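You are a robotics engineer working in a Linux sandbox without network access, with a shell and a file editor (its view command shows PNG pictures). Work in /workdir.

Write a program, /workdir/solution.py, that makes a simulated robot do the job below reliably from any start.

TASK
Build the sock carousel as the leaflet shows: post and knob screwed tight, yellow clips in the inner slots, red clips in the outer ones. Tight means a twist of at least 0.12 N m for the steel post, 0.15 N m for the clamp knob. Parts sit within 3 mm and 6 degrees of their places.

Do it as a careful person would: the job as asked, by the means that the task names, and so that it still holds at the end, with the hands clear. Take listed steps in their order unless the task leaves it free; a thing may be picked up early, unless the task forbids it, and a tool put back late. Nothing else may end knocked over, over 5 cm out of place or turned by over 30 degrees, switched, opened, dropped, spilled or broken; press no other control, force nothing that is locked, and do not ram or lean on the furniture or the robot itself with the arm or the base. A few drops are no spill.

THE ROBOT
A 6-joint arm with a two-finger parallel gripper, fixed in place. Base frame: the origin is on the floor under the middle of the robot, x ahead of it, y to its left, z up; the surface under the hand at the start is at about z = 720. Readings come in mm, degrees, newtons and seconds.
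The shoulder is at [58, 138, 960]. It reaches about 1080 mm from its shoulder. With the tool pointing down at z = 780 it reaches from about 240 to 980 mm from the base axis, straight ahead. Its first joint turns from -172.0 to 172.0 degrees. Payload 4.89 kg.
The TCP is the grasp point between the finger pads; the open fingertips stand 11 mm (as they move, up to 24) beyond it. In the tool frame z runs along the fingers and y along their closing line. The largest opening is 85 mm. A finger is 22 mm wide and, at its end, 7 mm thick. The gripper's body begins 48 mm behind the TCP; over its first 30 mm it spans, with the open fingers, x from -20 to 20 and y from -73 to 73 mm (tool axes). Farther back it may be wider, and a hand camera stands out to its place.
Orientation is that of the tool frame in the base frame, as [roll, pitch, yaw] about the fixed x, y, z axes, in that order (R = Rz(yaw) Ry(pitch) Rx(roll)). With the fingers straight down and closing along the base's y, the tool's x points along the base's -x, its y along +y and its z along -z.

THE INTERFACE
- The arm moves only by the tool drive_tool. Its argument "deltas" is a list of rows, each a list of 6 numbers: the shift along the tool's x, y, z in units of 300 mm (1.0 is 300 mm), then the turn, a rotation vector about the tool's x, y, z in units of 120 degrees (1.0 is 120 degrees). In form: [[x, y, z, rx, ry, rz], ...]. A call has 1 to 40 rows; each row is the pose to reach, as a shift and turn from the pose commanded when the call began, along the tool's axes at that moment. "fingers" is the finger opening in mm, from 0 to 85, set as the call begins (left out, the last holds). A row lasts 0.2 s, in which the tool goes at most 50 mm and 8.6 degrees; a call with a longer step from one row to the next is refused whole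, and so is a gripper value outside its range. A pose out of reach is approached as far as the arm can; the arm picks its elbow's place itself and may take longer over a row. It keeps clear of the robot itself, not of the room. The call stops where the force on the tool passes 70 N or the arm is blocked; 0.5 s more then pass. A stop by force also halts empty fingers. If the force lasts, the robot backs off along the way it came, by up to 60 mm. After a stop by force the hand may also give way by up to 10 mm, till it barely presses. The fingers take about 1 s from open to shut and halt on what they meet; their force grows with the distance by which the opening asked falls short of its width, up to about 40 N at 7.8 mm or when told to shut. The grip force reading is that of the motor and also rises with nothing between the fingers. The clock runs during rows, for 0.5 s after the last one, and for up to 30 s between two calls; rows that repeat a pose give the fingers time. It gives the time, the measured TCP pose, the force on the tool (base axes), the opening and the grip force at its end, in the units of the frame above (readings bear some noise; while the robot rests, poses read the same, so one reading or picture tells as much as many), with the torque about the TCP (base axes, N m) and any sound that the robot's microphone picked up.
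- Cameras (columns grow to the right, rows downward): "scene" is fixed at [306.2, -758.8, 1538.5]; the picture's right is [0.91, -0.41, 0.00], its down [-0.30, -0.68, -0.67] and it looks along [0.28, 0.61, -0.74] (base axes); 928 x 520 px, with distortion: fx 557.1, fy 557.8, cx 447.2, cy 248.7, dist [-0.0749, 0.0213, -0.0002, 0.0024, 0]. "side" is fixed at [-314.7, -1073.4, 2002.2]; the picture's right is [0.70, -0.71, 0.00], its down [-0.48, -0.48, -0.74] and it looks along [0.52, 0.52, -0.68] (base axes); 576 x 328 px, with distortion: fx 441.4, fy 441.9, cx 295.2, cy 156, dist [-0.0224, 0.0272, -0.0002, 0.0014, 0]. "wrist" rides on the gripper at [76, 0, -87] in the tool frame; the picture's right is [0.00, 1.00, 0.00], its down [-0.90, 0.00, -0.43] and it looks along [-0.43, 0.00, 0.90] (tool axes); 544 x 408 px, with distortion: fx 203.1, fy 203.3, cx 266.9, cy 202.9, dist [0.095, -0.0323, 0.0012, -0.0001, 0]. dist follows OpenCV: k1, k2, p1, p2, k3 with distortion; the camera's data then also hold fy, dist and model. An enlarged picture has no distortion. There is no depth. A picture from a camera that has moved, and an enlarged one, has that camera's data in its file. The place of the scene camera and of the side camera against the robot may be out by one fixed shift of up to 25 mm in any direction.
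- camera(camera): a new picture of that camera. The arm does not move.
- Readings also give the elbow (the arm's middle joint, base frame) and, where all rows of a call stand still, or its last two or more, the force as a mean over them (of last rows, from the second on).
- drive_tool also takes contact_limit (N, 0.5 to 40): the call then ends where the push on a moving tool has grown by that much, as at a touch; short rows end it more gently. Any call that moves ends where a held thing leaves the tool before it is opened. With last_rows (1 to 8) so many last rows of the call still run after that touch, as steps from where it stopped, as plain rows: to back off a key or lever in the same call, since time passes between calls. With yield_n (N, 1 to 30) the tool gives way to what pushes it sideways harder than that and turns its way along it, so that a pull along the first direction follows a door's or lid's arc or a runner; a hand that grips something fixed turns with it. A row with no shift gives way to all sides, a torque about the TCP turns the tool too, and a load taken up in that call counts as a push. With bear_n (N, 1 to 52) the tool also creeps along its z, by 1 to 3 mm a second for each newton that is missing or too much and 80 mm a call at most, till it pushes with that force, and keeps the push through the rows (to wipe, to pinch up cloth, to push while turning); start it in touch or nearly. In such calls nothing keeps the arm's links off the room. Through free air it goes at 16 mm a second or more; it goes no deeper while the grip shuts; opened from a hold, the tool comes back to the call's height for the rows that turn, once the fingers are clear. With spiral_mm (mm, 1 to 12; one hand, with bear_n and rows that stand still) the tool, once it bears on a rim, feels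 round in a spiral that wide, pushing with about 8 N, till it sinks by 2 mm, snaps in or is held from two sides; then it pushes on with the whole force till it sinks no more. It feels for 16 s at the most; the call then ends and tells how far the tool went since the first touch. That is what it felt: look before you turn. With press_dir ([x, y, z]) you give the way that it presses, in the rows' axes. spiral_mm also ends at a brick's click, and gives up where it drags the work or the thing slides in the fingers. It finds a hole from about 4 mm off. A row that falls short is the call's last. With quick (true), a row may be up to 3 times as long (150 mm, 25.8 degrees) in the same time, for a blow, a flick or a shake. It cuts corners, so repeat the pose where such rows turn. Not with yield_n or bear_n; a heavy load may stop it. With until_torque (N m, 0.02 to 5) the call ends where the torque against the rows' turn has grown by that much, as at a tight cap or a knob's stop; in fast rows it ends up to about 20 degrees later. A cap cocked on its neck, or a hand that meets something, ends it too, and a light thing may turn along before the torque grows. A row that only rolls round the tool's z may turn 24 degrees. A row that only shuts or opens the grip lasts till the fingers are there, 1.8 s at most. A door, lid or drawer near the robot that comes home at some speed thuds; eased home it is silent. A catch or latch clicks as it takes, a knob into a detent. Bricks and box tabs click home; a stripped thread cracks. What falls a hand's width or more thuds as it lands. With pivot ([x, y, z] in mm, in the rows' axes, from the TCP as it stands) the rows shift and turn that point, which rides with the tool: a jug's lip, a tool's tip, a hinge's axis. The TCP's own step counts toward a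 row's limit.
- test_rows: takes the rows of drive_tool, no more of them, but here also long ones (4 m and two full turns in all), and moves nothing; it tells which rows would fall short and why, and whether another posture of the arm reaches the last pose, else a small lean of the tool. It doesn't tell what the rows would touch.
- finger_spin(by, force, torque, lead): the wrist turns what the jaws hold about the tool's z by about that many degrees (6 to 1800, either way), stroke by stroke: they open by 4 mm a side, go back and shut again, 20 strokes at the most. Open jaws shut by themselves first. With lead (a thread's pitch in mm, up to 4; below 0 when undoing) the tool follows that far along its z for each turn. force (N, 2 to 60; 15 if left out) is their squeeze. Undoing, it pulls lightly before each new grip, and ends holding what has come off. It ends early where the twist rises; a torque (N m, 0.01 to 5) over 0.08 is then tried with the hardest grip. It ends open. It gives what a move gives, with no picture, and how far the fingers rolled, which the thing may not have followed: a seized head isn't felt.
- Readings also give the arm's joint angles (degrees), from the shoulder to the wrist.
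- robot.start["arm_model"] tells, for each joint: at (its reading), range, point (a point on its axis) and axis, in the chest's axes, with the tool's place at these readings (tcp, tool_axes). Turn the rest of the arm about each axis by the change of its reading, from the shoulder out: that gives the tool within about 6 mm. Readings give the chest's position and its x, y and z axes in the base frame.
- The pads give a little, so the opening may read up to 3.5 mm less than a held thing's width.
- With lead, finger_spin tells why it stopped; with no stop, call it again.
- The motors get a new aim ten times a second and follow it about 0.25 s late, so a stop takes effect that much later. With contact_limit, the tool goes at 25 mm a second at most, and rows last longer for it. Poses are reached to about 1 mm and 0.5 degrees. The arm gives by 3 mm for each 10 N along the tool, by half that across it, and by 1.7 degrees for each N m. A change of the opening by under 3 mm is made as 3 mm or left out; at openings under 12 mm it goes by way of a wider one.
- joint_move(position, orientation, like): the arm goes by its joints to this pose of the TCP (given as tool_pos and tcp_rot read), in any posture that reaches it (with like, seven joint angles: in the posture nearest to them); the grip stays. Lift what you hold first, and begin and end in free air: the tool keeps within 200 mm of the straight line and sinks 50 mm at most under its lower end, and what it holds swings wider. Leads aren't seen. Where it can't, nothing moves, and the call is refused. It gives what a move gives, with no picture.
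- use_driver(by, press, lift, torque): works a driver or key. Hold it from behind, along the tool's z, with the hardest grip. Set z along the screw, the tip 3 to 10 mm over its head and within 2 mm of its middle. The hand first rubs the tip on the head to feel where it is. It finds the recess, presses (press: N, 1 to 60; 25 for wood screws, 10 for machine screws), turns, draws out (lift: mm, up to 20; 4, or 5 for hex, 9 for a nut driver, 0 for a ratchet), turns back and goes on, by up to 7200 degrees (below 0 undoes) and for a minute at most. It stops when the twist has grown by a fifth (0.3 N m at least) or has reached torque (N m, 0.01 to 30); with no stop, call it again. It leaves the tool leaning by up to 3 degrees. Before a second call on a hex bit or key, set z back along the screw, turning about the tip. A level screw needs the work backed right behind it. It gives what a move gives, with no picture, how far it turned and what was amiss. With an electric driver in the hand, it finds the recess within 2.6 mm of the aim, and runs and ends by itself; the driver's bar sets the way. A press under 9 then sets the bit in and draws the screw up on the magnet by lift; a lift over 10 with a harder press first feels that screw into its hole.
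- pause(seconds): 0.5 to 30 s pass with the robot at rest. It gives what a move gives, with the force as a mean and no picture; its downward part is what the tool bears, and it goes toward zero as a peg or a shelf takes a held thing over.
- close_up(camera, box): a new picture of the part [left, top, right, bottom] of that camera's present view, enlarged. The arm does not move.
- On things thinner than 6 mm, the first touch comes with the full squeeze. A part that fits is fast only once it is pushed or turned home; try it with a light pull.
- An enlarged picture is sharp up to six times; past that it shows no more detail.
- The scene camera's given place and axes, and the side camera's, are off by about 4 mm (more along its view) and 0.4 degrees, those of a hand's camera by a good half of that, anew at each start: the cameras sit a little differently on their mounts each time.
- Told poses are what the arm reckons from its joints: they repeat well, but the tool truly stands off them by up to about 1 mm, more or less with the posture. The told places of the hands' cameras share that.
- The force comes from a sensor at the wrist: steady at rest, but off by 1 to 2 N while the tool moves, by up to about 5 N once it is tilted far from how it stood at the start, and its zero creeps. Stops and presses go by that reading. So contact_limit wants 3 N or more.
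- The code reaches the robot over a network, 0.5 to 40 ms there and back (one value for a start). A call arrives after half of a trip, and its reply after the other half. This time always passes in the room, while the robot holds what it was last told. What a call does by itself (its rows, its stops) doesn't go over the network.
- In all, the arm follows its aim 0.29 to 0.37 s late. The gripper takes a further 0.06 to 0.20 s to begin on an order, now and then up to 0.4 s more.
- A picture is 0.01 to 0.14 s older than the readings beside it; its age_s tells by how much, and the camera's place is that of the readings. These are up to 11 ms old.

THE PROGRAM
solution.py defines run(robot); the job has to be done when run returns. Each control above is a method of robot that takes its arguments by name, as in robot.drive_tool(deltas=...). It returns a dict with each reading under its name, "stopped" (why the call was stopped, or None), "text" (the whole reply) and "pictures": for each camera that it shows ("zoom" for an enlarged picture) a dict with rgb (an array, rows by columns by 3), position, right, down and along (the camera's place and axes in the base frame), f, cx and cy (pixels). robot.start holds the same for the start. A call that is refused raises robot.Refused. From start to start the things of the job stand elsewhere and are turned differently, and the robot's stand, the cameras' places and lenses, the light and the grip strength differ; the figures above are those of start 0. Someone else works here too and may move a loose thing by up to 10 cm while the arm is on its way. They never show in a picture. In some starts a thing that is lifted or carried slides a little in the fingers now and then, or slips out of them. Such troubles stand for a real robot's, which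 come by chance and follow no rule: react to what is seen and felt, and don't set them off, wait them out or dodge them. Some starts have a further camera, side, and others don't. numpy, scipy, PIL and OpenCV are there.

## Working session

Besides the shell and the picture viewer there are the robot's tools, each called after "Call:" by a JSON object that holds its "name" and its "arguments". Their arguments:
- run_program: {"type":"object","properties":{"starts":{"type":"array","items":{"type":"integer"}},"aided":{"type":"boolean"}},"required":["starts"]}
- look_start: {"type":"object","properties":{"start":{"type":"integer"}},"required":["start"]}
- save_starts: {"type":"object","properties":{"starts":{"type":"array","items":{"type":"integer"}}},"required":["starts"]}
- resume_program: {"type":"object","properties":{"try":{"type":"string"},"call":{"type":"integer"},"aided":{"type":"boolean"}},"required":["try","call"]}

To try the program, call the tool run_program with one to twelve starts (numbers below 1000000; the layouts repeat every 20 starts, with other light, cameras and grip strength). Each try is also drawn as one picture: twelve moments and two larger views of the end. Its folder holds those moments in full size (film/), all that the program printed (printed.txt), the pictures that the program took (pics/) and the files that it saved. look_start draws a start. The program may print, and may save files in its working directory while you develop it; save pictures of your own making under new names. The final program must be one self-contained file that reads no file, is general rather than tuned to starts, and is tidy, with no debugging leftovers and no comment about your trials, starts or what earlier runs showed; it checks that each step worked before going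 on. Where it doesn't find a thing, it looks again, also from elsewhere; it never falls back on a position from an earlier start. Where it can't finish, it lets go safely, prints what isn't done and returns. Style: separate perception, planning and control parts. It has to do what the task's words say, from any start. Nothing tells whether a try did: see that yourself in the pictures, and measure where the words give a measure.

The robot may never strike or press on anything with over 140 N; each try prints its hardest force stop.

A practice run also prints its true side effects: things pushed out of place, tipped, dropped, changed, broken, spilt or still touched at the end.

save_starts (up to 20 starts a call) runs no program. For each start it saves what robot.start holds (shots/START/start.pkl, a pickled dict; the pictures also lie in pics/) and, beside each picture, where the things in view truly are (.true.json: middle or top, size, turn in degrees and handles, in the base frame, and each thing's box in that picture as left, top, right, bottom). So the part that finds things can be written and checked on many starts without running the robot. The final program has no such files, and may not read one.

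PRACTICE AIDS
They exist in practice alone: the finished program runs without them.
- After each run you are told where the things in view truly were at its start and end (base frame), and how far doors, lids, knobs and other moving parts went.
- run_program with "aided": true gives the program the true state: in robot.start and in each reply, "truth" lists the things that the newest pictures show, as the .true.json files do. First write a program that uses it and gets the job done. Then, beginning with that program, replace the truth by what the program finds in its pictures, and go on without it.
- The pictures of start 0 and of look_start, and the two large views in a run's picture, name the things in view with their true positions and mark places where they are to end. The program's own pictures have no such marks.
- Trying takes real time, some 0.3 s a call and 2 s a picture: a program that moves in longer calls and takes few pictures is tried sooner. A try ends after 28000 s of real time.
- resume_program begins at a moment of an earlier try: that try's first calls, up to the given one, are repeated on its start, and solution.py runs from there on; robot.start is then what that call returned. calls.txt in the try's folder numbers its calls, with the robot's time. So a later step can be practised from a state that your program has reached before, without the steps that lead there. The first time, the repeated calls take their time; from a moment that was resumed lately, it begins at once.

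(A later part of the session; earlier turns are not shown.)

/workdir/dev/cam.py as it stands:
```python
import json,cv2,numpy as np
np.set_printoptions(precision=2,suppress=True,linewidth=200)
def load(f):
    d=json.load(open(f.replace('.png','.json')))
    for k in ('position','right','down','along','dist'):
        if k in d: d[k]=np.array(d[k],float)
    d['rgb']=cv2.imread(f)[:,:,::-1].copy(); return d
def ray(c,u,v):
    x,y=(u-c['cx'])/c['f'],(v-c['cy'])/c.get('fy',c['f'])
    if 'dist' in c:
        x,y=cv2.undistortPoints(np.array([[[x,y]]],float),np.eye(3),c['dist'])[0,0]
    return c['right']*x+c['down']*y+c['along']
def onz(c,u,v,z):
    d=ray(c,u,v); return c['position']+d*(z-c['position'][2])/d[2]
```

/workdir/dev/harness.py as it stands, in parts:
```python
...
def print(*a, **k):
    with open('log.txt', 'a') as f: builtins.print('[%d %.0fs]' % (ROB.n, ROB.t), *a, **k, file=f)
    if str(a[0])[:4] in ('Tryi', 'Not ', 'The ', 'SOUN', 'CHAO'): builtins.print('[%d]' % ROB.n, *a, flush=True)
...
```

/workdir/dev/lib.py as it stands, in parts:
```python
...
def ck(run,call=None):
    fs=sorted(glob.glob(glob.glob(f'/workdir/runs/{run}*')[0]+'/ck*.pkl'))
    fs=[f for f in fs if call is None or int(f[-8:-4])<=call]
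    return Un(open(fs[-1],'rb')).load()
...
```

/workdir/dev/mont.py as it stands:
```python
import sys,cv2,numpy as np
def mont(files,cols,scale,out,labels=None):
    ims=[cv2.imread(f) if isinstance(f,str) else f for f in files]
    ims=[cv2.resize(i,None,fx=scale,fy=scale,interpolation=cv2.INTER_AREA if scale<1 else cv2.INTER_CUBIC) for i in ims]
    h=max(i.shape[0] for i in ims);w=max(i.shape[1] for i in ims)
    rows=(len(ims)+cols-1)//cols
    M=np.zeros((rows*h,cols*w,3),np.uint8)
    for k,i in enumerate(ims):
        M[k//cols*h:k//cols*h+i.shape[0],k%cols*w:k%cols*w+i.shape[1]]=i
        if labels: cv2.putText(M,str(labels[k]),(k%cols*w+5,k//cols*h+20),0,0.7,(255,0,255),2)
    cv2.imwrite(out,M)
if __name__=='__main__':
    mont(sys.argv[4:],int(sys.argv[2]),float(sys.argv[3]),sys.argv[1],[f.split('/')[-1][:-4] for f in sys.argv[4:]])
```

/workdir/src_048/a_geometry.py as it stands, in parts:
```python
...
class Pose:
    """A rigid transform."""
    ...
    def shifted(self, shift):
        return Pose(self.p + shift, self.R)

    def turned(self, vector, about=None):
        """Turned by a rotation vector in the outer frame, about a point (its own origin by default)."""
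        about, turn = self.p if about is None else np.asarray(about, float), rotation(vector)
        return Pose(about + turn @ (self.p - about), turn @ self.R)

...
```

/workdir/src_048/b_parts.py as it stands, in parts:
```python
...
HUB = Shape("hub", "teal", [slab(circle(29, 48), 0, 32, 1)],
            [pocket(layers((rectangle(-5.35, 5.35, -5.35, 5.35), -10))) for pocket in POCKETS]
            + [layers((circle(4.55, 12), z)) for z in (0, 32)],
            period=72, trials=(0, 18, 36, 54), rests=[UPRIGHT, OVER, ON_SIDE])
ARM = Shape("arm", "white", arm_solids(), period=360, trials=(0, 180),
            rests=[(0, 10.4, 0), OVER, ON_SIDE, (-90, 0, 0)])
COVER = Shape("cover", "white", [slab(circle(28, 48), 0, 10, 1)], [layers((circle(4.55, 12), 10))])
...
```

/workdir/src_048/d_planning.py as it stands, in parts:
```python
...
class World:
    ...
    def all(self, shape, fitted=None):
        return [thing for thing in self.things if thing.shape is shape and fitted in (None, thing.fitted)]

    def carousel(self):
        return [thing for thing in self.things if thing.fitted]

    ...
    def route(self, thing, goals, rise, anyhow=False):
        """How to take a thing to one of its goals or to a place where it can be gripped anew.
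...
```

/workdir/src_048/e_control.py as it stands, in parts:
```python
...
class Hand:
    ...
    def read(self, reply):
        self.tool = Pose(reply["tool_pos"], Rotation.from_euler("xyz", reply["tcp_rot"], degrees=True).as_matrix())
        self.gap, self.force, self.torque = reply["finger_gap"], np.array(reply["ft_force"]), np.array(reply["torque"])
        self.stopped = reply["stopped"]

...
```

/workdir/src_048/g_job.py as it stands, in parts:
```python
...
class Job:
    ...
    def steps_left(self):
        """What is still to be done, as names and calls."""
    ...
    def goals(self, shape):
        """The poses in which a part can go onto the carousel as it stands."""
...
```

```bash
cd /workdir && cat src/f_scout.py
```

```text
# ======================================================================================
# Looking: joins perception, planning and control to keep track of the things
# ======================================================================================
class Scout:
    """Keeps the world's picture of the table up to date."""
    ROUND = [(570, 0, (28, -8, -44)), (695, -8, (-58, -34, -10, 14, 38)), (830, -20, (26, 2, -22, -46))]
    OTHER_ROUND = [(790, -20, (-58, -34, -10, 14, 38)), (520, 0, (46, 10, -26, -62))]

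    def __init__(self, mover):
        self.mover, self.hand, self.world = mover, mover.hand, mover.world
        self.lens = self.hand.lens

    def tour(self, arcs):
        """Wide pictures from above: each arc is a radius, a lean and the bearings of its stops."""
        views = []
        for radius, lean, turn in ((radius, lean, turn) for radius, lean, turns in arcs for turn in turns):
            tool = Pose(radius * heading(turn) + (self.world.level + 370) * Z, pointing_down(turn) @ rotation(lean * Y))
            if self.world.obstacles().clearance(tool, 85, self.mover.load) > ROOM:
                self.mover.travel(tool, 85)
                views.append(self.mover.view())
        return views

    def first_survey(self):
        views = self.tour(self.ROUND)
        self.lens.balance(views)
        self.take_stock(views, usual=True)
        self.calibrate()
        self.world.things = [thing for thing in self.world.things if thing.shape not in PARTS]
        if not self.take_stock(views, usual=True):
            self.survey(views)
        if not self.world.all(FOOT):
            raise Trouble("the foot is not in view")

    def survey(self, views=None):
        """Looks the whole table over; if something is missing, the arms too, and the table from elsewhere."""
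        views = views or self.tour(self.ROUND)
        if not self.take_stock(views) and not self.search_crown():
            self.take_stock(views + self.tour(self.OTHER_ROUND))

    def missing(self, shape, things):
        """How many of a kind are neither among some things nor in the hand."""
        return PARTS[shape] - sum(thing.shape is shape for thing in things + [self.mover.held] if thing)

    def view_crown(self, turn):
        """A picture of all the arms from above, with the hand turned by about an angle either way."""
        middle = self.world.all(FOOT)[0].pose(COVER_SEAT * Z)
        self.look_at(middle, 310, bearing(-self.hand.tool.R[:, 0]) + turn * np.array([1, -1, 0.6, -0.6, 0]))
        return self.mover.view(middle + np.insert(circle(CAROUSEL_RADIUS, 8), 2, 0, axis=1), 0)

    def search_crown(self):
        """Looks for small parts that have come to lie on the arms; tells whether nothing is missing now."""
        world = self.world
        lost = [shape for shape in (KNOB, *CLIP_SLOTS) if self.missing(shape, world.things) > 0]
        if lost and world.all(ARM, fitted=True):
            middle = world.all(FOOT)[0].pose(COVER_SEAT * Z)
            plan = Plan([self.view_crown(turn) for turn in (0, 110)], middle[2], middle, CAROUSEL_RADIUS + 40)
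            allowed = plan.within(middle[:2] + circle(CAROUSEL_RADIUS + 10), 0)
            for shape in lost:
                rests = [Pose() if rest is IN_RACK else rest for rest in shape.rests]
                known = [thing for thing in world.all(shape) if thing.middle[2] > world.level + HUB_SEAT]
                seen = detect(plan, shape, rests, allowed, self.missing(shape, world.things), known, 0.6, world.doubted)
                world.things += [Thing(shape, fit.pose) for fit in seen]
        return all(self.missing(shape, world.things) < 1 for shape in PARTS)

    def take_stock(self, views, usual=False):
        """Finds everything anew, in its usual attitude or in any; tells whether nothing is missing."""
        world, plan = self.world, Plan(views, self.world.level, (760, -100), 760)
        world.table = plan.table() if world.table is None else world.table
        if world.table is None:
            raise Trouble("the table is not in view")
        allowed = plan.within(world.table, 3) & (np.linalg.norm(plan.grid - world.reach.base[:2], axis=2) < 1170)
        leaflet = plan.leaflet(world.table)
        leaflets = world.all(LEAFLET) if leaflet is None else [Thing(LEAFLET, leaflet)]
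        for thing in leaflets:
            allowed &= ~plan.covered([Thing(LEAFLET_SHADE, thing.pose)])
        complete = self.find_carousel(plan, allowed)
        found = world.carousel() + leaflets
        for shape, count in FIXTURES.items():
            seen = detect(plan, shape, shape.rests, allowed, count, found, 0.15, former=world.all(shape))
            found += [Thing(shape, thing.pose) for thing in (seen if len(seen) == count else world.all(shape) or seen)]
        found += [thing for thing in world.loose() if self.is_still_there(thing, views)]
        for shape in PARTS:
            count = self.missing(shape, found)
            rests = shape.rests[:1 + (shape is ARM)] if usual else shape.rests
            seen = ([] if count < 1 else detect_post(plan, allowed, found, world.doubted, not usual) if shape is POST
                    else detect(plan, shape, rests, allowed, count, found, 0.55, world.doubted))
            found += [Thing(shape, thing.pose) for thing in seen]
            complete &= len(seen) >= count
        world.things = found
        return complete

    def is_still_there(self, thing, views):
        """Measures a loose thing again; what no view shows is taken to be where it was."""
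        fit = fit_loose(thing, views_of(views, thing.look, thing.pose))
        if fit.support > 0.55:
            thing.pose = fit.pose
        return fit.support > 0.55 or fit.seen < 30

    def find_carousel(self, plan, allowed):
        """Finds the foot, moves what is built on it along, and leaves that out of the plan."""
        world = self.world
        seen = detect(plan, FOOT, FOOT.rests, allowed, 1, least=0.3)
        if seen and not world.all(FOOT):
            world.things.append(Thing(FOOT, upright(seen[0].pose.p)))
            world.things[-1].fitted = True
        elif seen:
            self.follow_foot(seen[0], 3.0)
            self.find_turn(plan.views)
        for view, thing in itertools.product(plan.views, world.carousel()[1:]):
            view.screen_off(thing.shape, thing.pose)
        plan.maps.clear()
        return bool(seen)

    def follow_foot(self, fit, tolerance):
        """Shifts the carousel to where the foot is seen, if that is farther off than the tolerance."""
        shift = (fit.pose.p - self.world.all(FOOT)[0].pose.p) * (1, 1, 0)
        if np.linalg.norm(shift) > tolerance:
            self.world.move_carousel(Pose(shift))

    def find_turn(self, views):
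        """Finds how the hub and what it carries are turned on the post; tells whether that went well."""
        hubs, arms = self.world.all(HUB, fitted=True), self.world.all(ARM, fitted=True)
        if not hubs:
            return True
        hub = hubs[0].pose
        shape = Shape("arms", "white", [(hub.inv() @ arm.pose)(solid) for arm in arms for solid in ARM.solids[:6]]
                      ) if arms else HUB
        best = None
        for turn in sorted(np.arange(-180, 180, 9) if 0 < len(arms) < 5 else np.arange(-36, 36, 9), key=abs):
            guess = hub.turned(turn * Z)
            fit = Fit(shape, guess, views_of(views, shape, guess), (2, 2, 1, 0.5, 0.5, 8), upright(hub.p), reach=12)
            best = fit if best is None or fit.support > best.support else best
            if best.support > 0.75:
                break
        if best.support > 0.4:
            turn = Pose().turned(wrap(best.pose.yaw - hub.yaw) * Z, about=hub.p)
            self.world.move_carousel(turn)
        return best.support > 0.4

    def find_carousel_again(self):
        """Measures the carousel from above, after it has been moved or turned."""
        foot = self.world.all(FOOT)[0]
        self.look_at(foot.pose(100 * Z), 330)
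        self.sight_foot(self.mover.view(foot.pose(FOOT.corners), 20), 0.0)
        if self.world.all(HUB, fitted=True) and not self.find_turn([self.mover.view()]):
            raise Trouble("the arms are not seen")

    def look_at(self, point, distance, yaws=None):
        tool = self.world.viewpoint(point, distance, self.hand.tool, self.hand.gap, yaws, load=self.mover.load)
        if tool is None:
            raise Trouble("there is no place to look from")
        self.mover.travel(tool)

    def calibrate(self):
        """Learns how the camera sits on the hand, from views of the hub from several sides."""
        for hub in self.world.all(HUB):
            outward, views = bearing(hub.middle), []
            for yaw, lean in ((0, -22), (0, 20), (85, 0), (-95, 0)):
                tool = self.world.viewpoint(hub.middle, 175, self.hand.tool, 85, [outward + yaw], (lean, lean - 15))
                if tool is not None:
                    self.mover.travel(tool)
                    views.append(self.hand.view(hub.pose(HUB.corners), 20))
            if len(views) > 2:
                guess = hub.pose.shifted((self.world.level - hub.cloud[:, 2].min()) * Z)
                fit = Fit(HUB, guess, views, (8, 8, 2.5, 0.2, 0.2, 8), reach=6, calibrate=True)
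                if min(edges.matched.mean() if len(edges.offset) else 0 for edges in fit.found) > 0.6:
                    self.lens.correction = self.lens.correction @ fit.mount
                    self.world.level += (fit.middle - guess(HUB.centre))[2]
                    return

    def view_loose(self, thing):
        view = self.mover.view(thing.marks, 10 + 0.2 * thing.look.radius)
        view.blockers = self.world.blockers(thing, view.told.p)
        return view

    def sight(self, thing, earlier=(), must_see=True):
        """Measures a loose thing from where the hand is; if its attitude is in doubt, also from the side and by
        earlier views. Gives the new views."""
        views = [self.view_loose(thing)]
        fit = fit_loose(thing, views)
        in_doubt = fit.support < 0.8 or thing.shape in (ARM, KNOB)
        if in_doubt and (aside := self.world.side_step(self.hand.tool, self.hand.gap)):
            self.hand.move(aside)
            views.insert(0, self.view_loose(thing))
            fit = fit_anyhow(fit, [*earlier, *views], self.world.ground_under(thing))
        if fit.support > 0.55 and fit.seen > 40:
            thing.pose = fit.pose
        elif must_see or fit.seen > 100:
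            self.world.things.remove(thing)
            self.world.doubted.append(thing)
            raise Trouble(f"the {thing.shape.name} is not where it was")
        return views

    def sight_all(self, things):
        """Takes a close look at those of some loose things that are not under the carousel."""
        for thing in things:
            if not self.world.obstacles(thing).overhang(thing.cloud):
                self.look_at(thing.marks.mean(0), 220)
                self.sight(thing, must_see=False)

    def sight_in_hand(self, view=None, floor=-np.inf):
        """Measures how the thing in hand lies between the fingers, but for what is below the floor."""
        mover, view = self.mover, view or self.mover.view_held()
        fit = fit_held(mover.held.shape, mover.held_pose, view, floor)
        is_seen = fit.support > 0.5 and fit.seen > 20
        if is_seen:
            mover.in_hand = view.tool.inv() @ fit.pose
        view.screen_off(mover.held.shape, mover.held_pose)
        return is_seen

    def sight_joint(self, bearer, marks):
        """Measures the part in hand and the one it goes onto in one picture."""
        held = self.mover.held.shape
        view = self.hand.view(np.vstack([self.mover.held_pose(held.corners), marks]), 8)
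        if not self.sight_in_hand(view):
            raise Trouble(f"the {held.name} is not seen in the fingers")
        slacks = {HUB: (1, 1, 0.5, 1, 1, 5), ARM: (1.5, 1.5, 0.7, 0.5, 0.5, 2)}
        slack = slacks.get(bearer.shape, (3, 3, 0.5, 0.2, 0.2, 0))
        fit = self.sight_fitted(view, bearer, slack, 0.65 if bearer.shape is HUB else 0.35)
        if fit is None or bearer.shape is HUB and abs(wrap(fit.pose.yaw - bearer.pose.yaw)) > 20:
            raise Trouble(f"the {bearer.shape.name} is not where it was")
        self.world.settle(bearer, fit.pose)

    def screen_carousel(self, view, thing):
        """Leaves out of a view whatever of the carousel stands higher than a thing."""
        for other in self.world.carousel():
            if other.top > thing.top + 5:
                view.screen_off(other.shape, other.pose, thing.top)

    def sight_foot(self, view, tolerance=1.5):
        foot = self.world.all(FOOT)[0]
        self.screen_carousel(view, foot)
        fit = Fit(FOOT, foot.pose, [view], (6, 6, 0.7, 0.2, 0.2, 0), reach=8)
        if fit.support < 0.35 or fit.seen < 40:
            raise Trouble("the foot is not where it was")
        self.follow_foot(fit, tolerance)

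    def sight_crest(self):
        """Measures the carousel by its uppermost screwed part."""
        crest = self.world.crest()
        slack = 4, 4, 0.7, 0.2, 0.2, 5 * bool(crest.shape.period)
        fit = self.sight_fitted(self.mover.view(crest.marks, 16), crest, slack)
        if fit is None:
            raise Trouble(f"the {crest.shape.name} is not where it was")
        self.world.move_carousel(Pose((fit.middle - crest.pose(fit.shape.centre)) * (1, 1, 0)))

    def sight_fitted(self, view, thing, slack, least=0.35):
        """Measures a part of the carousel."""
        shape, floor = thing.shape, -np.inf
        if shape is POST:
            covered = self.world.all(HUB, fitted=True)
            shape, floor = POST_TOP, covered[0].pose.p[2] + 34 if covered else floor
        elif shape is ARM or shape in CLIP_SLOTS:
            floor = thing.pose.p[2] - (11 if shape is ARM else 0.5)
        self.screen_carousel(view, thing)
        measure = functools.partial(Fit, shape, views=[view], anchor=upright(thing.pose.p, thing.pose.yaw), floor=floor,
                                    rim_trust=5 if shape is HUB else 1)
        fit = measure(thing.pose, slack=slack, reach=4)
        if fit.support < least + 0.2:
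            turns = np.arange(-2, 3) * shape.period / 5 if shape in (HUB, KNOB) else [0]
            fit = best_fit([fit] + [measure(thing.pose.turned(turn * Z), slack=np.multiply(slack, 2), reach=10)
                                    for turn in turns])
        return fit if fit.support > least and fit.seen > 12 else None

    def sits(self, thing, view):
        """The fit of a part that is seen in its place on the carousel, or None; an arm may droop from its peg."""
        view.screen, is_arm = None, thing.shape is ARM
        fit = self.sight_fitted(view, thing, (2, 2, 2, 2, 2 + 2 * is_arm, 3 * bool(thing.shape.period)))
        point = thing.look.centre * (not is_arm)
        return fit if fit is not None and np.linalg.norm(fit.pose(point) - thing.pose(point)) < 5.5 else None

    def confirm(self, thing):
        """Looks at a part on the carousel, from elsewhere too if need be; gives its fit or None."""
        for turn in (None, 70, -140):
            if turn is not None:
                yaws = bearing(-self.hand.tool.R[:, 0]) + turn + np.array([0, 40, -40, 180, 140, -140])
                self.look_at(thing.marks.mean(0), 170, yaws)
            if (fit := self.sits(thing, self.hand.view(thing.marks))) is not None:
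                return fit
        return None

    def inspect(self):
        """Looks the finished carousel over from above; gives the clips that are not in their places."""
        doubtful = [thing for thing in self.world.carousel() if thing.shape in CLIP_SLOTS]
        for turn in (0, 110):
            if doubtful:
                view = self.view_crown(turn)
                doubtful = [thing for thing in doubtful if self.sits(thing, view) is None]
        return [thing for thing in doubtful if self.confirm(thing) is None]
```

```bash
cd /workdir && cat runs/048_start215/printed.txt; ls runs/048_start215; ls runs/049_start215 | head -50; cat src/b_parts.py
```

```text
Trying again, since the hub is not where it was.
Trying again, since the hub has left the fingers.
Trying again, since no cover can be picked up.
Trying again, since no cover can be picked up.
Trying again, since no cover can be picked up.
Trying again, since no cover can be picked up.
Trying again, since no cover can be picked up.
Trying again, since no cover can be picked up.
Trying again, since no cover can be picked up.
Not done: fit the cover (1), fit the knob (1), screw the knob tight (1), fit the yellow clip (5), fit the red clip (5), check the carousel (1)
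calls.txt
film
film.png
pics
printed.txt
solution.py
calls.txt
ck0000.pkl
ck0032.pkl
ck0051.pkl
ck0075.pkl
ck0089.pkl
ck0119.pkl
ck0133.pkl
ck0164.pkl
ck0182.pkl
ck0200.pkl
ck0237.pkl
ck0256.pkl
ck0271.pkl
ck0272.pkl
film
film.png
log.txt
o0034_fitted.jpg
o0045_loose.jpg
o0049_held.jpg
o0077_loose.jpg
o0081_held.jpg
o0083_held.jpg
o0089_fitted.jpg
o0091_fitted.jpg
o0121_loose.jpg
o0125_held.jpg
o0127_held.jpg
o0132_fitted.jpg
o0135_loose.jpg
o0137_anyhow.jpg
o0137_anyside.jpg
o0142_held.jpg
o0144_held.jpg
o0146_held.jpg
o0161_held.jpg
o0164_fitted.jpg
o0166_loose.jpg
o0168_anyhow.jpg
o0168_anyside.jpg
o0173_held.jpg
o0175_held.jpg
o0179_held.jpg
o0182_fitted.jpg
o0184_loose.jpg
o0186_anyhow.jpg
o0186_anyside.jpg
o0191_held.jpg
o0193_held.jpg


# ======================================================================================
# Models of the parts, the things around them, and the hand
# ======================================================================================
TABLE_HEIGHT = 720.0
THREAD_LEAD = 1.25
POST_SEAT, HUB_SEAT, COVER_SEAT, KNOB_SEAT = 24.0, 144.0, 186.0, 196.0     # above the foot's underside
SHAFT_LENGTH, POST_LENGTH = 120.0, 184.0
IN_STAND, IN_RACK = Pose(5 * Z), Pose(70 * Z)                               # how the post and the clips are laid out
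RACK_TOP = 34.0                                                             # what is lower is hidden in the rack
INNER_SLOT, OUTER_SLOT = 67.0, 122.0                                        # along an arm, from its peg
POCKETS = [upright(18 * heading(72 * k) + 42 * Z, 72 * k) for k in range(5)]   # the arms' poses on the hub
FOOT_RADIUS, FOOT_TOP, CAROUSEL_RADIUS = 72.0, 13.0, 165.0
PALM = -47.0
HAND_CAMERA = Pose((76, 0, -87), axes_from((-0.4315, 0, 0.9021), (-0.9021, 0, -0.4315)))


def finger_tip(gap):
    """How far the fingertips stand beyond the TCP at this opening."""
    return np.sqrt(57.5 ** 2 - (gap / 2 - 5.7) ** 2) - 33


def finger_boxes(gap):
    half, tip = gap / 2, finger_tip(gap)
    right = np.array([[(-11, half, tip - 8), (11, half + 7.5, tip)],
                      [(-11, half, tip - 40), (11, half + 13.5, tip - 7)],
                      [(-14, half + 2, tip - 58), (14, half + 24, tip - 38)],
                      [(-19, half + 12, tip - 70), (19, half + 33, tip - 44)]])
    left = right.copy()
    left[:, :, 1] = -right[:, ::-1, 1]
    return np.vstack([right, left])


BODY_BOXES = np.array([[(-20, -66, -95), (20, 66, PALM - 1)],
                       [(-40, -40, -150), (40, 40, -72)],
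                       [(-57, -20, -128), (-38, 20, -84)],
                       [(30, -20, -128), (104, 20, -76)]], float)


def behind_hand(points, gap):
    """Which points (in the tool's frame) the hand hides from its own camera."""
    return behind(HAND_CAMERA.p, points, np.vstack([finger_boxes(gap), BODY_BOXES[:1]]) + [[-1.0], [1.0]])


class Shape:
    """A kind of thing: its colour, convex solids, the rims of its blind holes, and how it can rest.

    period is the turn about its own z that leaves it the same (0 for a round thing), trials the turns that
    look alike from afar; rests are rotation vectors from upright, the usual one first.
    """

    def __init__(self, name, colour, solids, rims=(), period=0, trials=(0,), rests=((0, 0, 0),), spacing=4.0):
        self.name, self.colour, self.solids, self.rims = name, colour, solids, rims
        self.period, self.trials, self.spacing, self.is_round = period, trials, spacing, period < 90
        self.corners = np.vstack(solids)
        self.centre = (self.corners.min(0) + self.corners.max(0)) / 2
        self.radius = np.linalg.norm(self.corners - self.centre, axis=1).max()
        self.boxes = np.array([(solid.min(0), solid.max(0)) for solid in solids])
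        self.rests = [self.resting(rotation(vector)) for vector in rests]

    def cloud(self):
        return np.vstack([surface(solid, self.spacing) for solid in self.solids])

    def resting(self, R):
        """Its pose with these axes when it lies on z = 0 with its middle over the origin."""
        middle = R @ self.centre
        return Pose((-middle[0], -middle[1], -(self.corners @ R[2]).min()), R)


def slab(outline, z0, z1, edge):
    """A convex outline drawn out from z0 to z1, with chamfers of the given size."""
    low, high = outline.min(0), outline.max(0)
    inner = (low + high) / 2 + (outline - (low + high) / 2) * (1 - 2 * edge / (high - low))
    return layers((inner, z0), (outline, z0 + edge), (outline, z1 - edge), (inner, z1))


def arm_solids():
    def piece(*outline):
        return slab(np.array(outline, float), -10, 0, 0.4)

    end = rounded(130.65, 146, -12, 12, 5)[4:12]
    bar = np.array([(22, 5.65), (141, 5.65), (141, 12), (22, 12)])
    return [piece((-5, -6), (12, -6), (12, 6), (-5, 6)),
            piece((10, -6), (22, -12), (58.35, -12), (58.35, 12), (22, 12), (10, 6)),
            piece(*rectangle(75.65, 113.35, -12, 12)), piece((130.65, -12), *end, (130.65, 12)),
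            piece(*bar), piece(*bar * (1, -1)),
            layers((rectangle(-5, 5, -5, 5), -9), (rectangle(-5, 5, -5, 5), -35), (rectangle(-4, 4, -4, 4), -36))]


def clip_shape(colour):
    head = slab(rounded(-12.9, 12.9, -8.9, 8.9, 2), 0, 12, 1.35)
    body = layers((rectangle(-8, 8, -5, 5), 1), (rectangle(-8, 8, -5, 5), -54), (rectangle(-4, 4, -5, 5), -64))
    shape = Shape(colour + " clip", colour, [head, body], period=180, trials=(0, 45, 90, 135),
                  rests=CLIP_RESTS + [UPRIGHT, OVER])
    shape.rests.insert(0, IN_RACK)
    return shape


UPRIGHT, ON_SIDE, OVER, CLIP_RESTS = (0, 0, 0), (90, 0, 0), (180, 0, 0), [(86.5, 0, 0), (0, 85, 0)]
MIRROR = "mirror"       # no colour of its own
FOOT = Shape("foot", "teal", [lathe((FOOT_RADIUS, 0), (FOOT_RADIUS, 11), (70, FOOT_TOP), count=64),
                              lathe((15, 12), (14, POST_SEAT))])
POST = Shape("post", MIRROR, [lathe((11, 0), (11, SHAFT_LENGTH), count=24),
                              lathe((4, SHAFT_LENGTH), (4, POST_LENGTH - 1), (3, POST_LENGTH), count=16)],
             [layers((circle(11, 24), SHAFT_LENGTH)), layers((circle(3.05, 16), POST_LENGTH))], rests=[ON_SIDE])
POST_TOP = Shape("post's top", "white", [lathe((11, SHAFT_LENGTH - 0.5), (11, SHAFT_LENGTH), count=24),
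                                         POST.solids[1]])
POST_GLEAM = Shape("lying post's bright stripe", "grey", [solid * (0.72, 0.72, 1) for solid in POST.solids])
POST_GLEAM.centre = SHAFT_LENGTH / 2 * Z
POST_TOP.rests, POST_GLEAM.rests = [Pose()], [Pose((0, SHAFT_LENGTH / 2, 11), rotation(ON_SIDE))]
HUB = Shape("hub", "teal", [slab(circle(29, 48), 0, 32, 1)],
            [pocket(layers((rectangle(-5.35, 5.35, -5.35, 5.35), -10))) for pocket in POCKETS]
            + [layers((circle(4.55, 12), z)) for z in (0, 32)],
            period=72, trials=(0, 18, 36, 54), rests=[UPRIGHT, OVER, ON_SIDE])
ARM = Shape("arm", "white", arm_solids(), period=360, trials=(0, 180),
            rests=[(0, 10.4, 0), OVER, ON_SIDE, (-90, 0, 0)])
COVER = Shape("cover", "white", [slab(circle(28, 48), 0, 10, 1)], [layers((circle(4.55, 12), 10))])
KNOB = Shape("knob", "teal", [lathe((15.6, 4.4), (15.6, 18.5), (11, 21.3), (4, 22)), lathe((11.3, 0), (11.3, 5))]
             + [lathe((3.7, 4.4), (3.7, 18.2), count=10) + 13.5 * heading(36 * k) for k in range(10)],
             [layers((circle(4.2, 12), 0))], period=36, trials=(0, 18), rests=[UPRIGHT, OVER, ON_SIDE])
YELLOW_CLIP, RED_CLIP = clip_shape("yellow"), clip_shape("red")
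TRAY = Shape("tray", "wood", [box(-135, 135, -57, 57, 0, 4), box(-135, 135, 53, 61, 0, 30),
                              box(-135, 135, -61, -53, 0, 30)], period=180)
RACK = Shape("rack", "wood", [box(-125, 125, -22.5, 22.5, 0, 32)], period=180, spacing=6)
STAND = Shape("stand", "wood", [box(-35, 35, -35, 35, 0, 28)], period=90, spacing=6)
LEAFLET = Shape("leaflet", "white", [layers((rectangle(0, 195, -215, 215), 0), (rectangle(144, 150, -215, 215), 272))],
                spacing=10)
LEAFLET_SHADE = Shape("ground behind the leaflet", "white", [layers((rectangle(0, 1, -215, 215), 0),
                                                                    (rectangle(700, 701, -480, 480), 1))])
CROWN = Shape("room that the arms will take", "white", [lathe((CAROUSEL_RADIUS, 172), (CAROUSEL_RADIUS, COVER_SEAT))],
              spacing=8)
PARTS = {POST: 1, HUB: 1, ARM: 5, COVER: 1, KNOB: 1, YELLOW_CLIP: 5, RED_CLIP: 5}      # in the leaflet's order
CLIP_SLOTS = {YELLOW_CLIP: INNER_SLOT, RED_CLIP: OUTER_SLOT}
FIXTURES = {TRAY: 1, RACK: 2, STAND: 1}


class Thing:
    """One thing in the room, where it is believed to be."""

    def __init__(self, shape, pose):
        self.shape, self.pose, self.fitted = shape, pose, False

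    @property
    def middle(self):
        return self.pose(self.shape.centre)

    @property
    def top(self):
        return self.pose(self.shape.corners)[:, 2].max()

    @property
    def cloud(self):
        return self.pose(self.shape.cloud)

    @property
    def look(self):
        """The shape by which it is recognised from above."""
        return self.shape if self.shape is not POST else POST_TOP if self.pose.tilt < 30 else POST_GLEAM

    @property
    def marks(self):
        return self.pose(self.look.corners)

    def hides(self, eye, points):
        """Which points lie behind it, seen from an eye."""
        return behind(self.pose.inv()(eye), self.pose.inv()(points), self.shape.boxes)
```

```bash
cd /workdir && cat > /tmp/t1.py <<'E'
exec(open('/workdir/dev/lib.py').read())
for call in (256,271,272):
    job=ck('049_start215',call); w=job.world
    print(call,[n for n,_ in job.steps_left()][:2], 'level',w.level)
    for t in w.carousel(): print('  ',t.shape.name,t.pose.p,round(t.pose.tilt,2), round(t.top-w.level,2))
    for t in w.all(COVER): print('  cover',t.pose.p,t.pose.tilt,t.fitted)
E
python3 /tmp/t1.py; cat runs/048_start215/calls.txt | awk '{print $1,$2,$3}' | sed -n 255,330p | tr '\n' ';'
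```

```text
256 ['fit the cover', 'fit the knob'] level 718.3134687724443
   foot [ 795.31 -193.01  718.37] 0.03 24.06
   post [ 795.33 -193.01  742.33] 0.02 208.01
   hub [ 795.1  -192.85  862.97] 2.43 177.81
   arm [ 813.02 -201.15  904.17] 2.13 186.03
   arm [ 809.08 -180.37  904.64] 1.22 186.47
   arm [ 794.49 -211.34  904.75] 1.13 186.57
   arm [ 779.09 -196.86  905.58] 0.45 187.32
   arm [ 788.1  -177.71  905.51] 0.0 187.2
  cover [760.87 166.73 718.67] 0.02139867647361829 False
271 ['fit the knob', 'screw the knob tight'] level 718.3134687724443
   foot [ 795.31 -193.01  718.37] 0.03 24.06
   post [ 795.4  -192.68  742.35] 0.02 208.04
   hub [ 795.1  -192.85  862.97] 2.43 177.81
   arm [ 813.02 -201.15  904.17] 2.13 186.03
   arm [ 809.08 -180.37  904.64] 1.22 186.47
   arm [ 794.49 -211.34  904.75] 1.13 186.57
   arm [ 779.09 -196.86  905.58] 0.45 187.32
   arm [ 788.1  -177.71  905.51] 0.0 187.2
   cover [ 795.34 -192.68  904.31] 0.0 196.0
  cover [ 795.34 -192.68  904.31] 0.0 True
272 ['fit the knob', 'screw the knob tight'] level 718.3134687724443
   foot [ 795.31 -193.01  718.37] 0.03 24.06
   post [ 795.4  -192.68  742.35] 0.02 208.04
   hub [ 795.1  -192.85  862.97] 2.43 177.81
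   arm [ 813.02 -201.15  904.17] 2.13 186.03
   arm [ 809.08 -180.37  904.64] 1.22 186.47
   arm [ 794.49 -211.34  904.75] 1.13 186.57
   arm [ 779.09 -196.86  905.58] 0.45 187.32
   arm [ 788.1  -177.71  905.51] 0.0 187.2
   cover [ 795.34 -192.68  904.31] 0.0 196.0
  cover [ 795.34 -192.68  904.31] 0.0 True
255 504.9 s;256 504.9 s;257 510.4 s;258 510.5 s;259 511.6 s;260 514.1 s;261 515.2 s;262 516.7 s;263 521.7 s;264 521.7 s;265 523.4 s;266 523.4 s;267 525.8 s;268 529.6 s;269 531.1 s;270 532.6 s;271 532.6 s;272 539.3 s;273 539.3 s;274 540.7 s;275 540.7 s;276 542.8 s;277 546.7 s;278 547.6 s;279 549.5 s;280 549.5 s;281 550.6 s;282 552.2 s;283 552.2 s;284 556.1 s;285 556.1 s;286 557.8 s;287 557.8 s;288 560.3 s;289 564.0 s;290 565.5 s;291 567.0 s;292 567.0 s;293 575.9 s;294 579.6 s;295 579.6 s;296 581.2 s;297 585.5 s;298 586.4 s;299 586.4 s;300 587.7 s;301 589.2 s;302 589.2 s;303 598.2 s;304 603.8 s;305 603.8 s;306 611.7 s;307 611.7 s;308 615.4 s;309 616.9 s;310 618.6 s;311 624.4 s;312 626.6 s;313 627.9 s;314 629.4 s;315 630.7 s;316 630.7 s;317 630.7 s;318 634.7 s;319 634.7 s;320 637.6 s;321 637.6 s;322 640.6 s;323 640.6 s;324 642.7 s;325 642.7 s;326 645.2 s;327 645.2 s;328 647.8 s;329 647.8 s;330 650.3 s;
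```

```bash
cd /workdir && cat > /tmp/t2.py <<'E'
exec(open('/workdir/dev/lib.py').read())
def trial(up=0,tilt=(0,0,0),cz=0,at=None,ct=(0,0,0)):
    job=ck('049_start215',256); w=job.world
    hub=w.all(HUB)[0]
    M=Pose(up*Z)@Pose().turned(np.array(tilt,float),about=hub.pose.p)
    for t in w.carousel():
        if t.shape in (HUB,ARM): t.pose=M@t.pose
    c=w.all(COVER)[0]
    if at is not None: c.pose=Pose([*at,c.pose.p[2]],c.pose.R)
    c.pose=c.pose.shifted(cz*Z).turned(np.array(ct,float))
    r=w.route(c,job.goals(COVER),22)
    print(up,tilt,cz,at,ct,'->',r and (round(r.cost,1),r.final), 'max arm top',round(max(t.top for t in w.all(ARM))-w.level,1))
for at in (None,(675,402)):
    for up in (0,1,2,3,4): trial(up,at=at)
    for cz in (-1,-2,-3,-4): trial(0,cz=cz,at=at)
    for tl in ((2,0,0),(0,2,0),(-2,0,0),(0,-2,0)): trial(0,tl,at=at)
E
python3 /tmp/t2.py
```

```text
0 (0, 0, 0) 0 None (0, 0, 0) -> (np.float64(3.5), True) max arm top 187.3
1 (0, 0, 0) 0 None (0, 0, 0) -> (np.float64(3.7), True) max arm top 188.3
2 (0, 0, 0) 0 None (0, 0, 0) -> (np.float64(3.9), True) max arm top 189.3
3 (0, 0, 0) 0 None (0, 0, 0) -> (np.float64(4.2), True) max arm top 190.3
4 (0, 0, 0) 0 None (0, 0, 0) -> (np.float64(2.9), False) max arm top 191.3
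0 (0, 0, 0) -1 None (0, 0, 0) -> None max arm top 187.3
0 (0, 0, 0) -2 None (0, 0, 0) -> None max arm top 187.3
0 (0, 0, 0) -3 None (0, 0, 0) -> None max arm top 187.3
0 (0, 0, 0) -4 None (0, 0, 0) -> None max arm top 187.3
0 (2, 0, 0) 0 None (0, 0, 0) -> (np.float64(3.5), True) max arm top 192.3
0 (0, 2, 0) 0 None (0, 0, 0) -> (np.float64(3.5), True) max arm top 192.1
0 (-2, 0, 0) 0 None (0, 0, 0) -> (np.float64(3.5), True) max arm top 190.0
0 (0, -2, 0) 0 None (0, 0, 0) -> (np.float64(3.6), True) max arm top 189.5
0 (0, 0, 0) 0 (675, 402) (0, 0, 0) -> (np.float64(1.5), True) max arm top 187.3
1 (0, 0, 0) 0 (675, 402) (0, 0, 0) -> (np.float64(1.8), True) max arm top 188.3
2 (0, 0, 0) 0 (675, 402) (0, 0, 0) -> (np.float64(2.0), True) max arm top 189.3
3 (0, 0, 0) 0 (675, 402) (0, 0, 0) -> (np.float64(3.1), True) max arm top 190.3
4 (0, 0, 0) 0 (675, 402) (0, 0, 0) -> (np.float64(15.4), True) max arm top 191.3
0 (0, 0, 0) -1 (675, 402) (0, 0, 0) -> (np.float64(1.8), True) max arm top 187.3
0 (0, 0, 0) -2 (675, 402) (0, 0, 0) -> (np.float64(2.0), True) max arm top 187.3
0 (0, 0, 0) -3 (675, 402) (0, 0, 0) -> (np.float64(3.1), True) max arm top 187.3
0 (0, 0, 0) -4 (675, 402) (0, 0, 0) -> None max arm top 187.3
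0 (2, 0, 0) 0 (675, 402) (0, 0, 0) -> (np.float64(1.8), True) max arm top 192.3
0 (0, 2, 0) 0 (675, 402) (0, 0, 0) -> (np.float64(1.6), True) max arm top 192.1
0 (-2, 0, 0) 0 (675, 402) (0, 0, 0) -> (np.float64(1.7), True) max arm top 190.0
0 (0, -2, 0) 0 (675, 402) (0, 0, 0) -> (np.float64(1.7), True) max arm top 189.5
```

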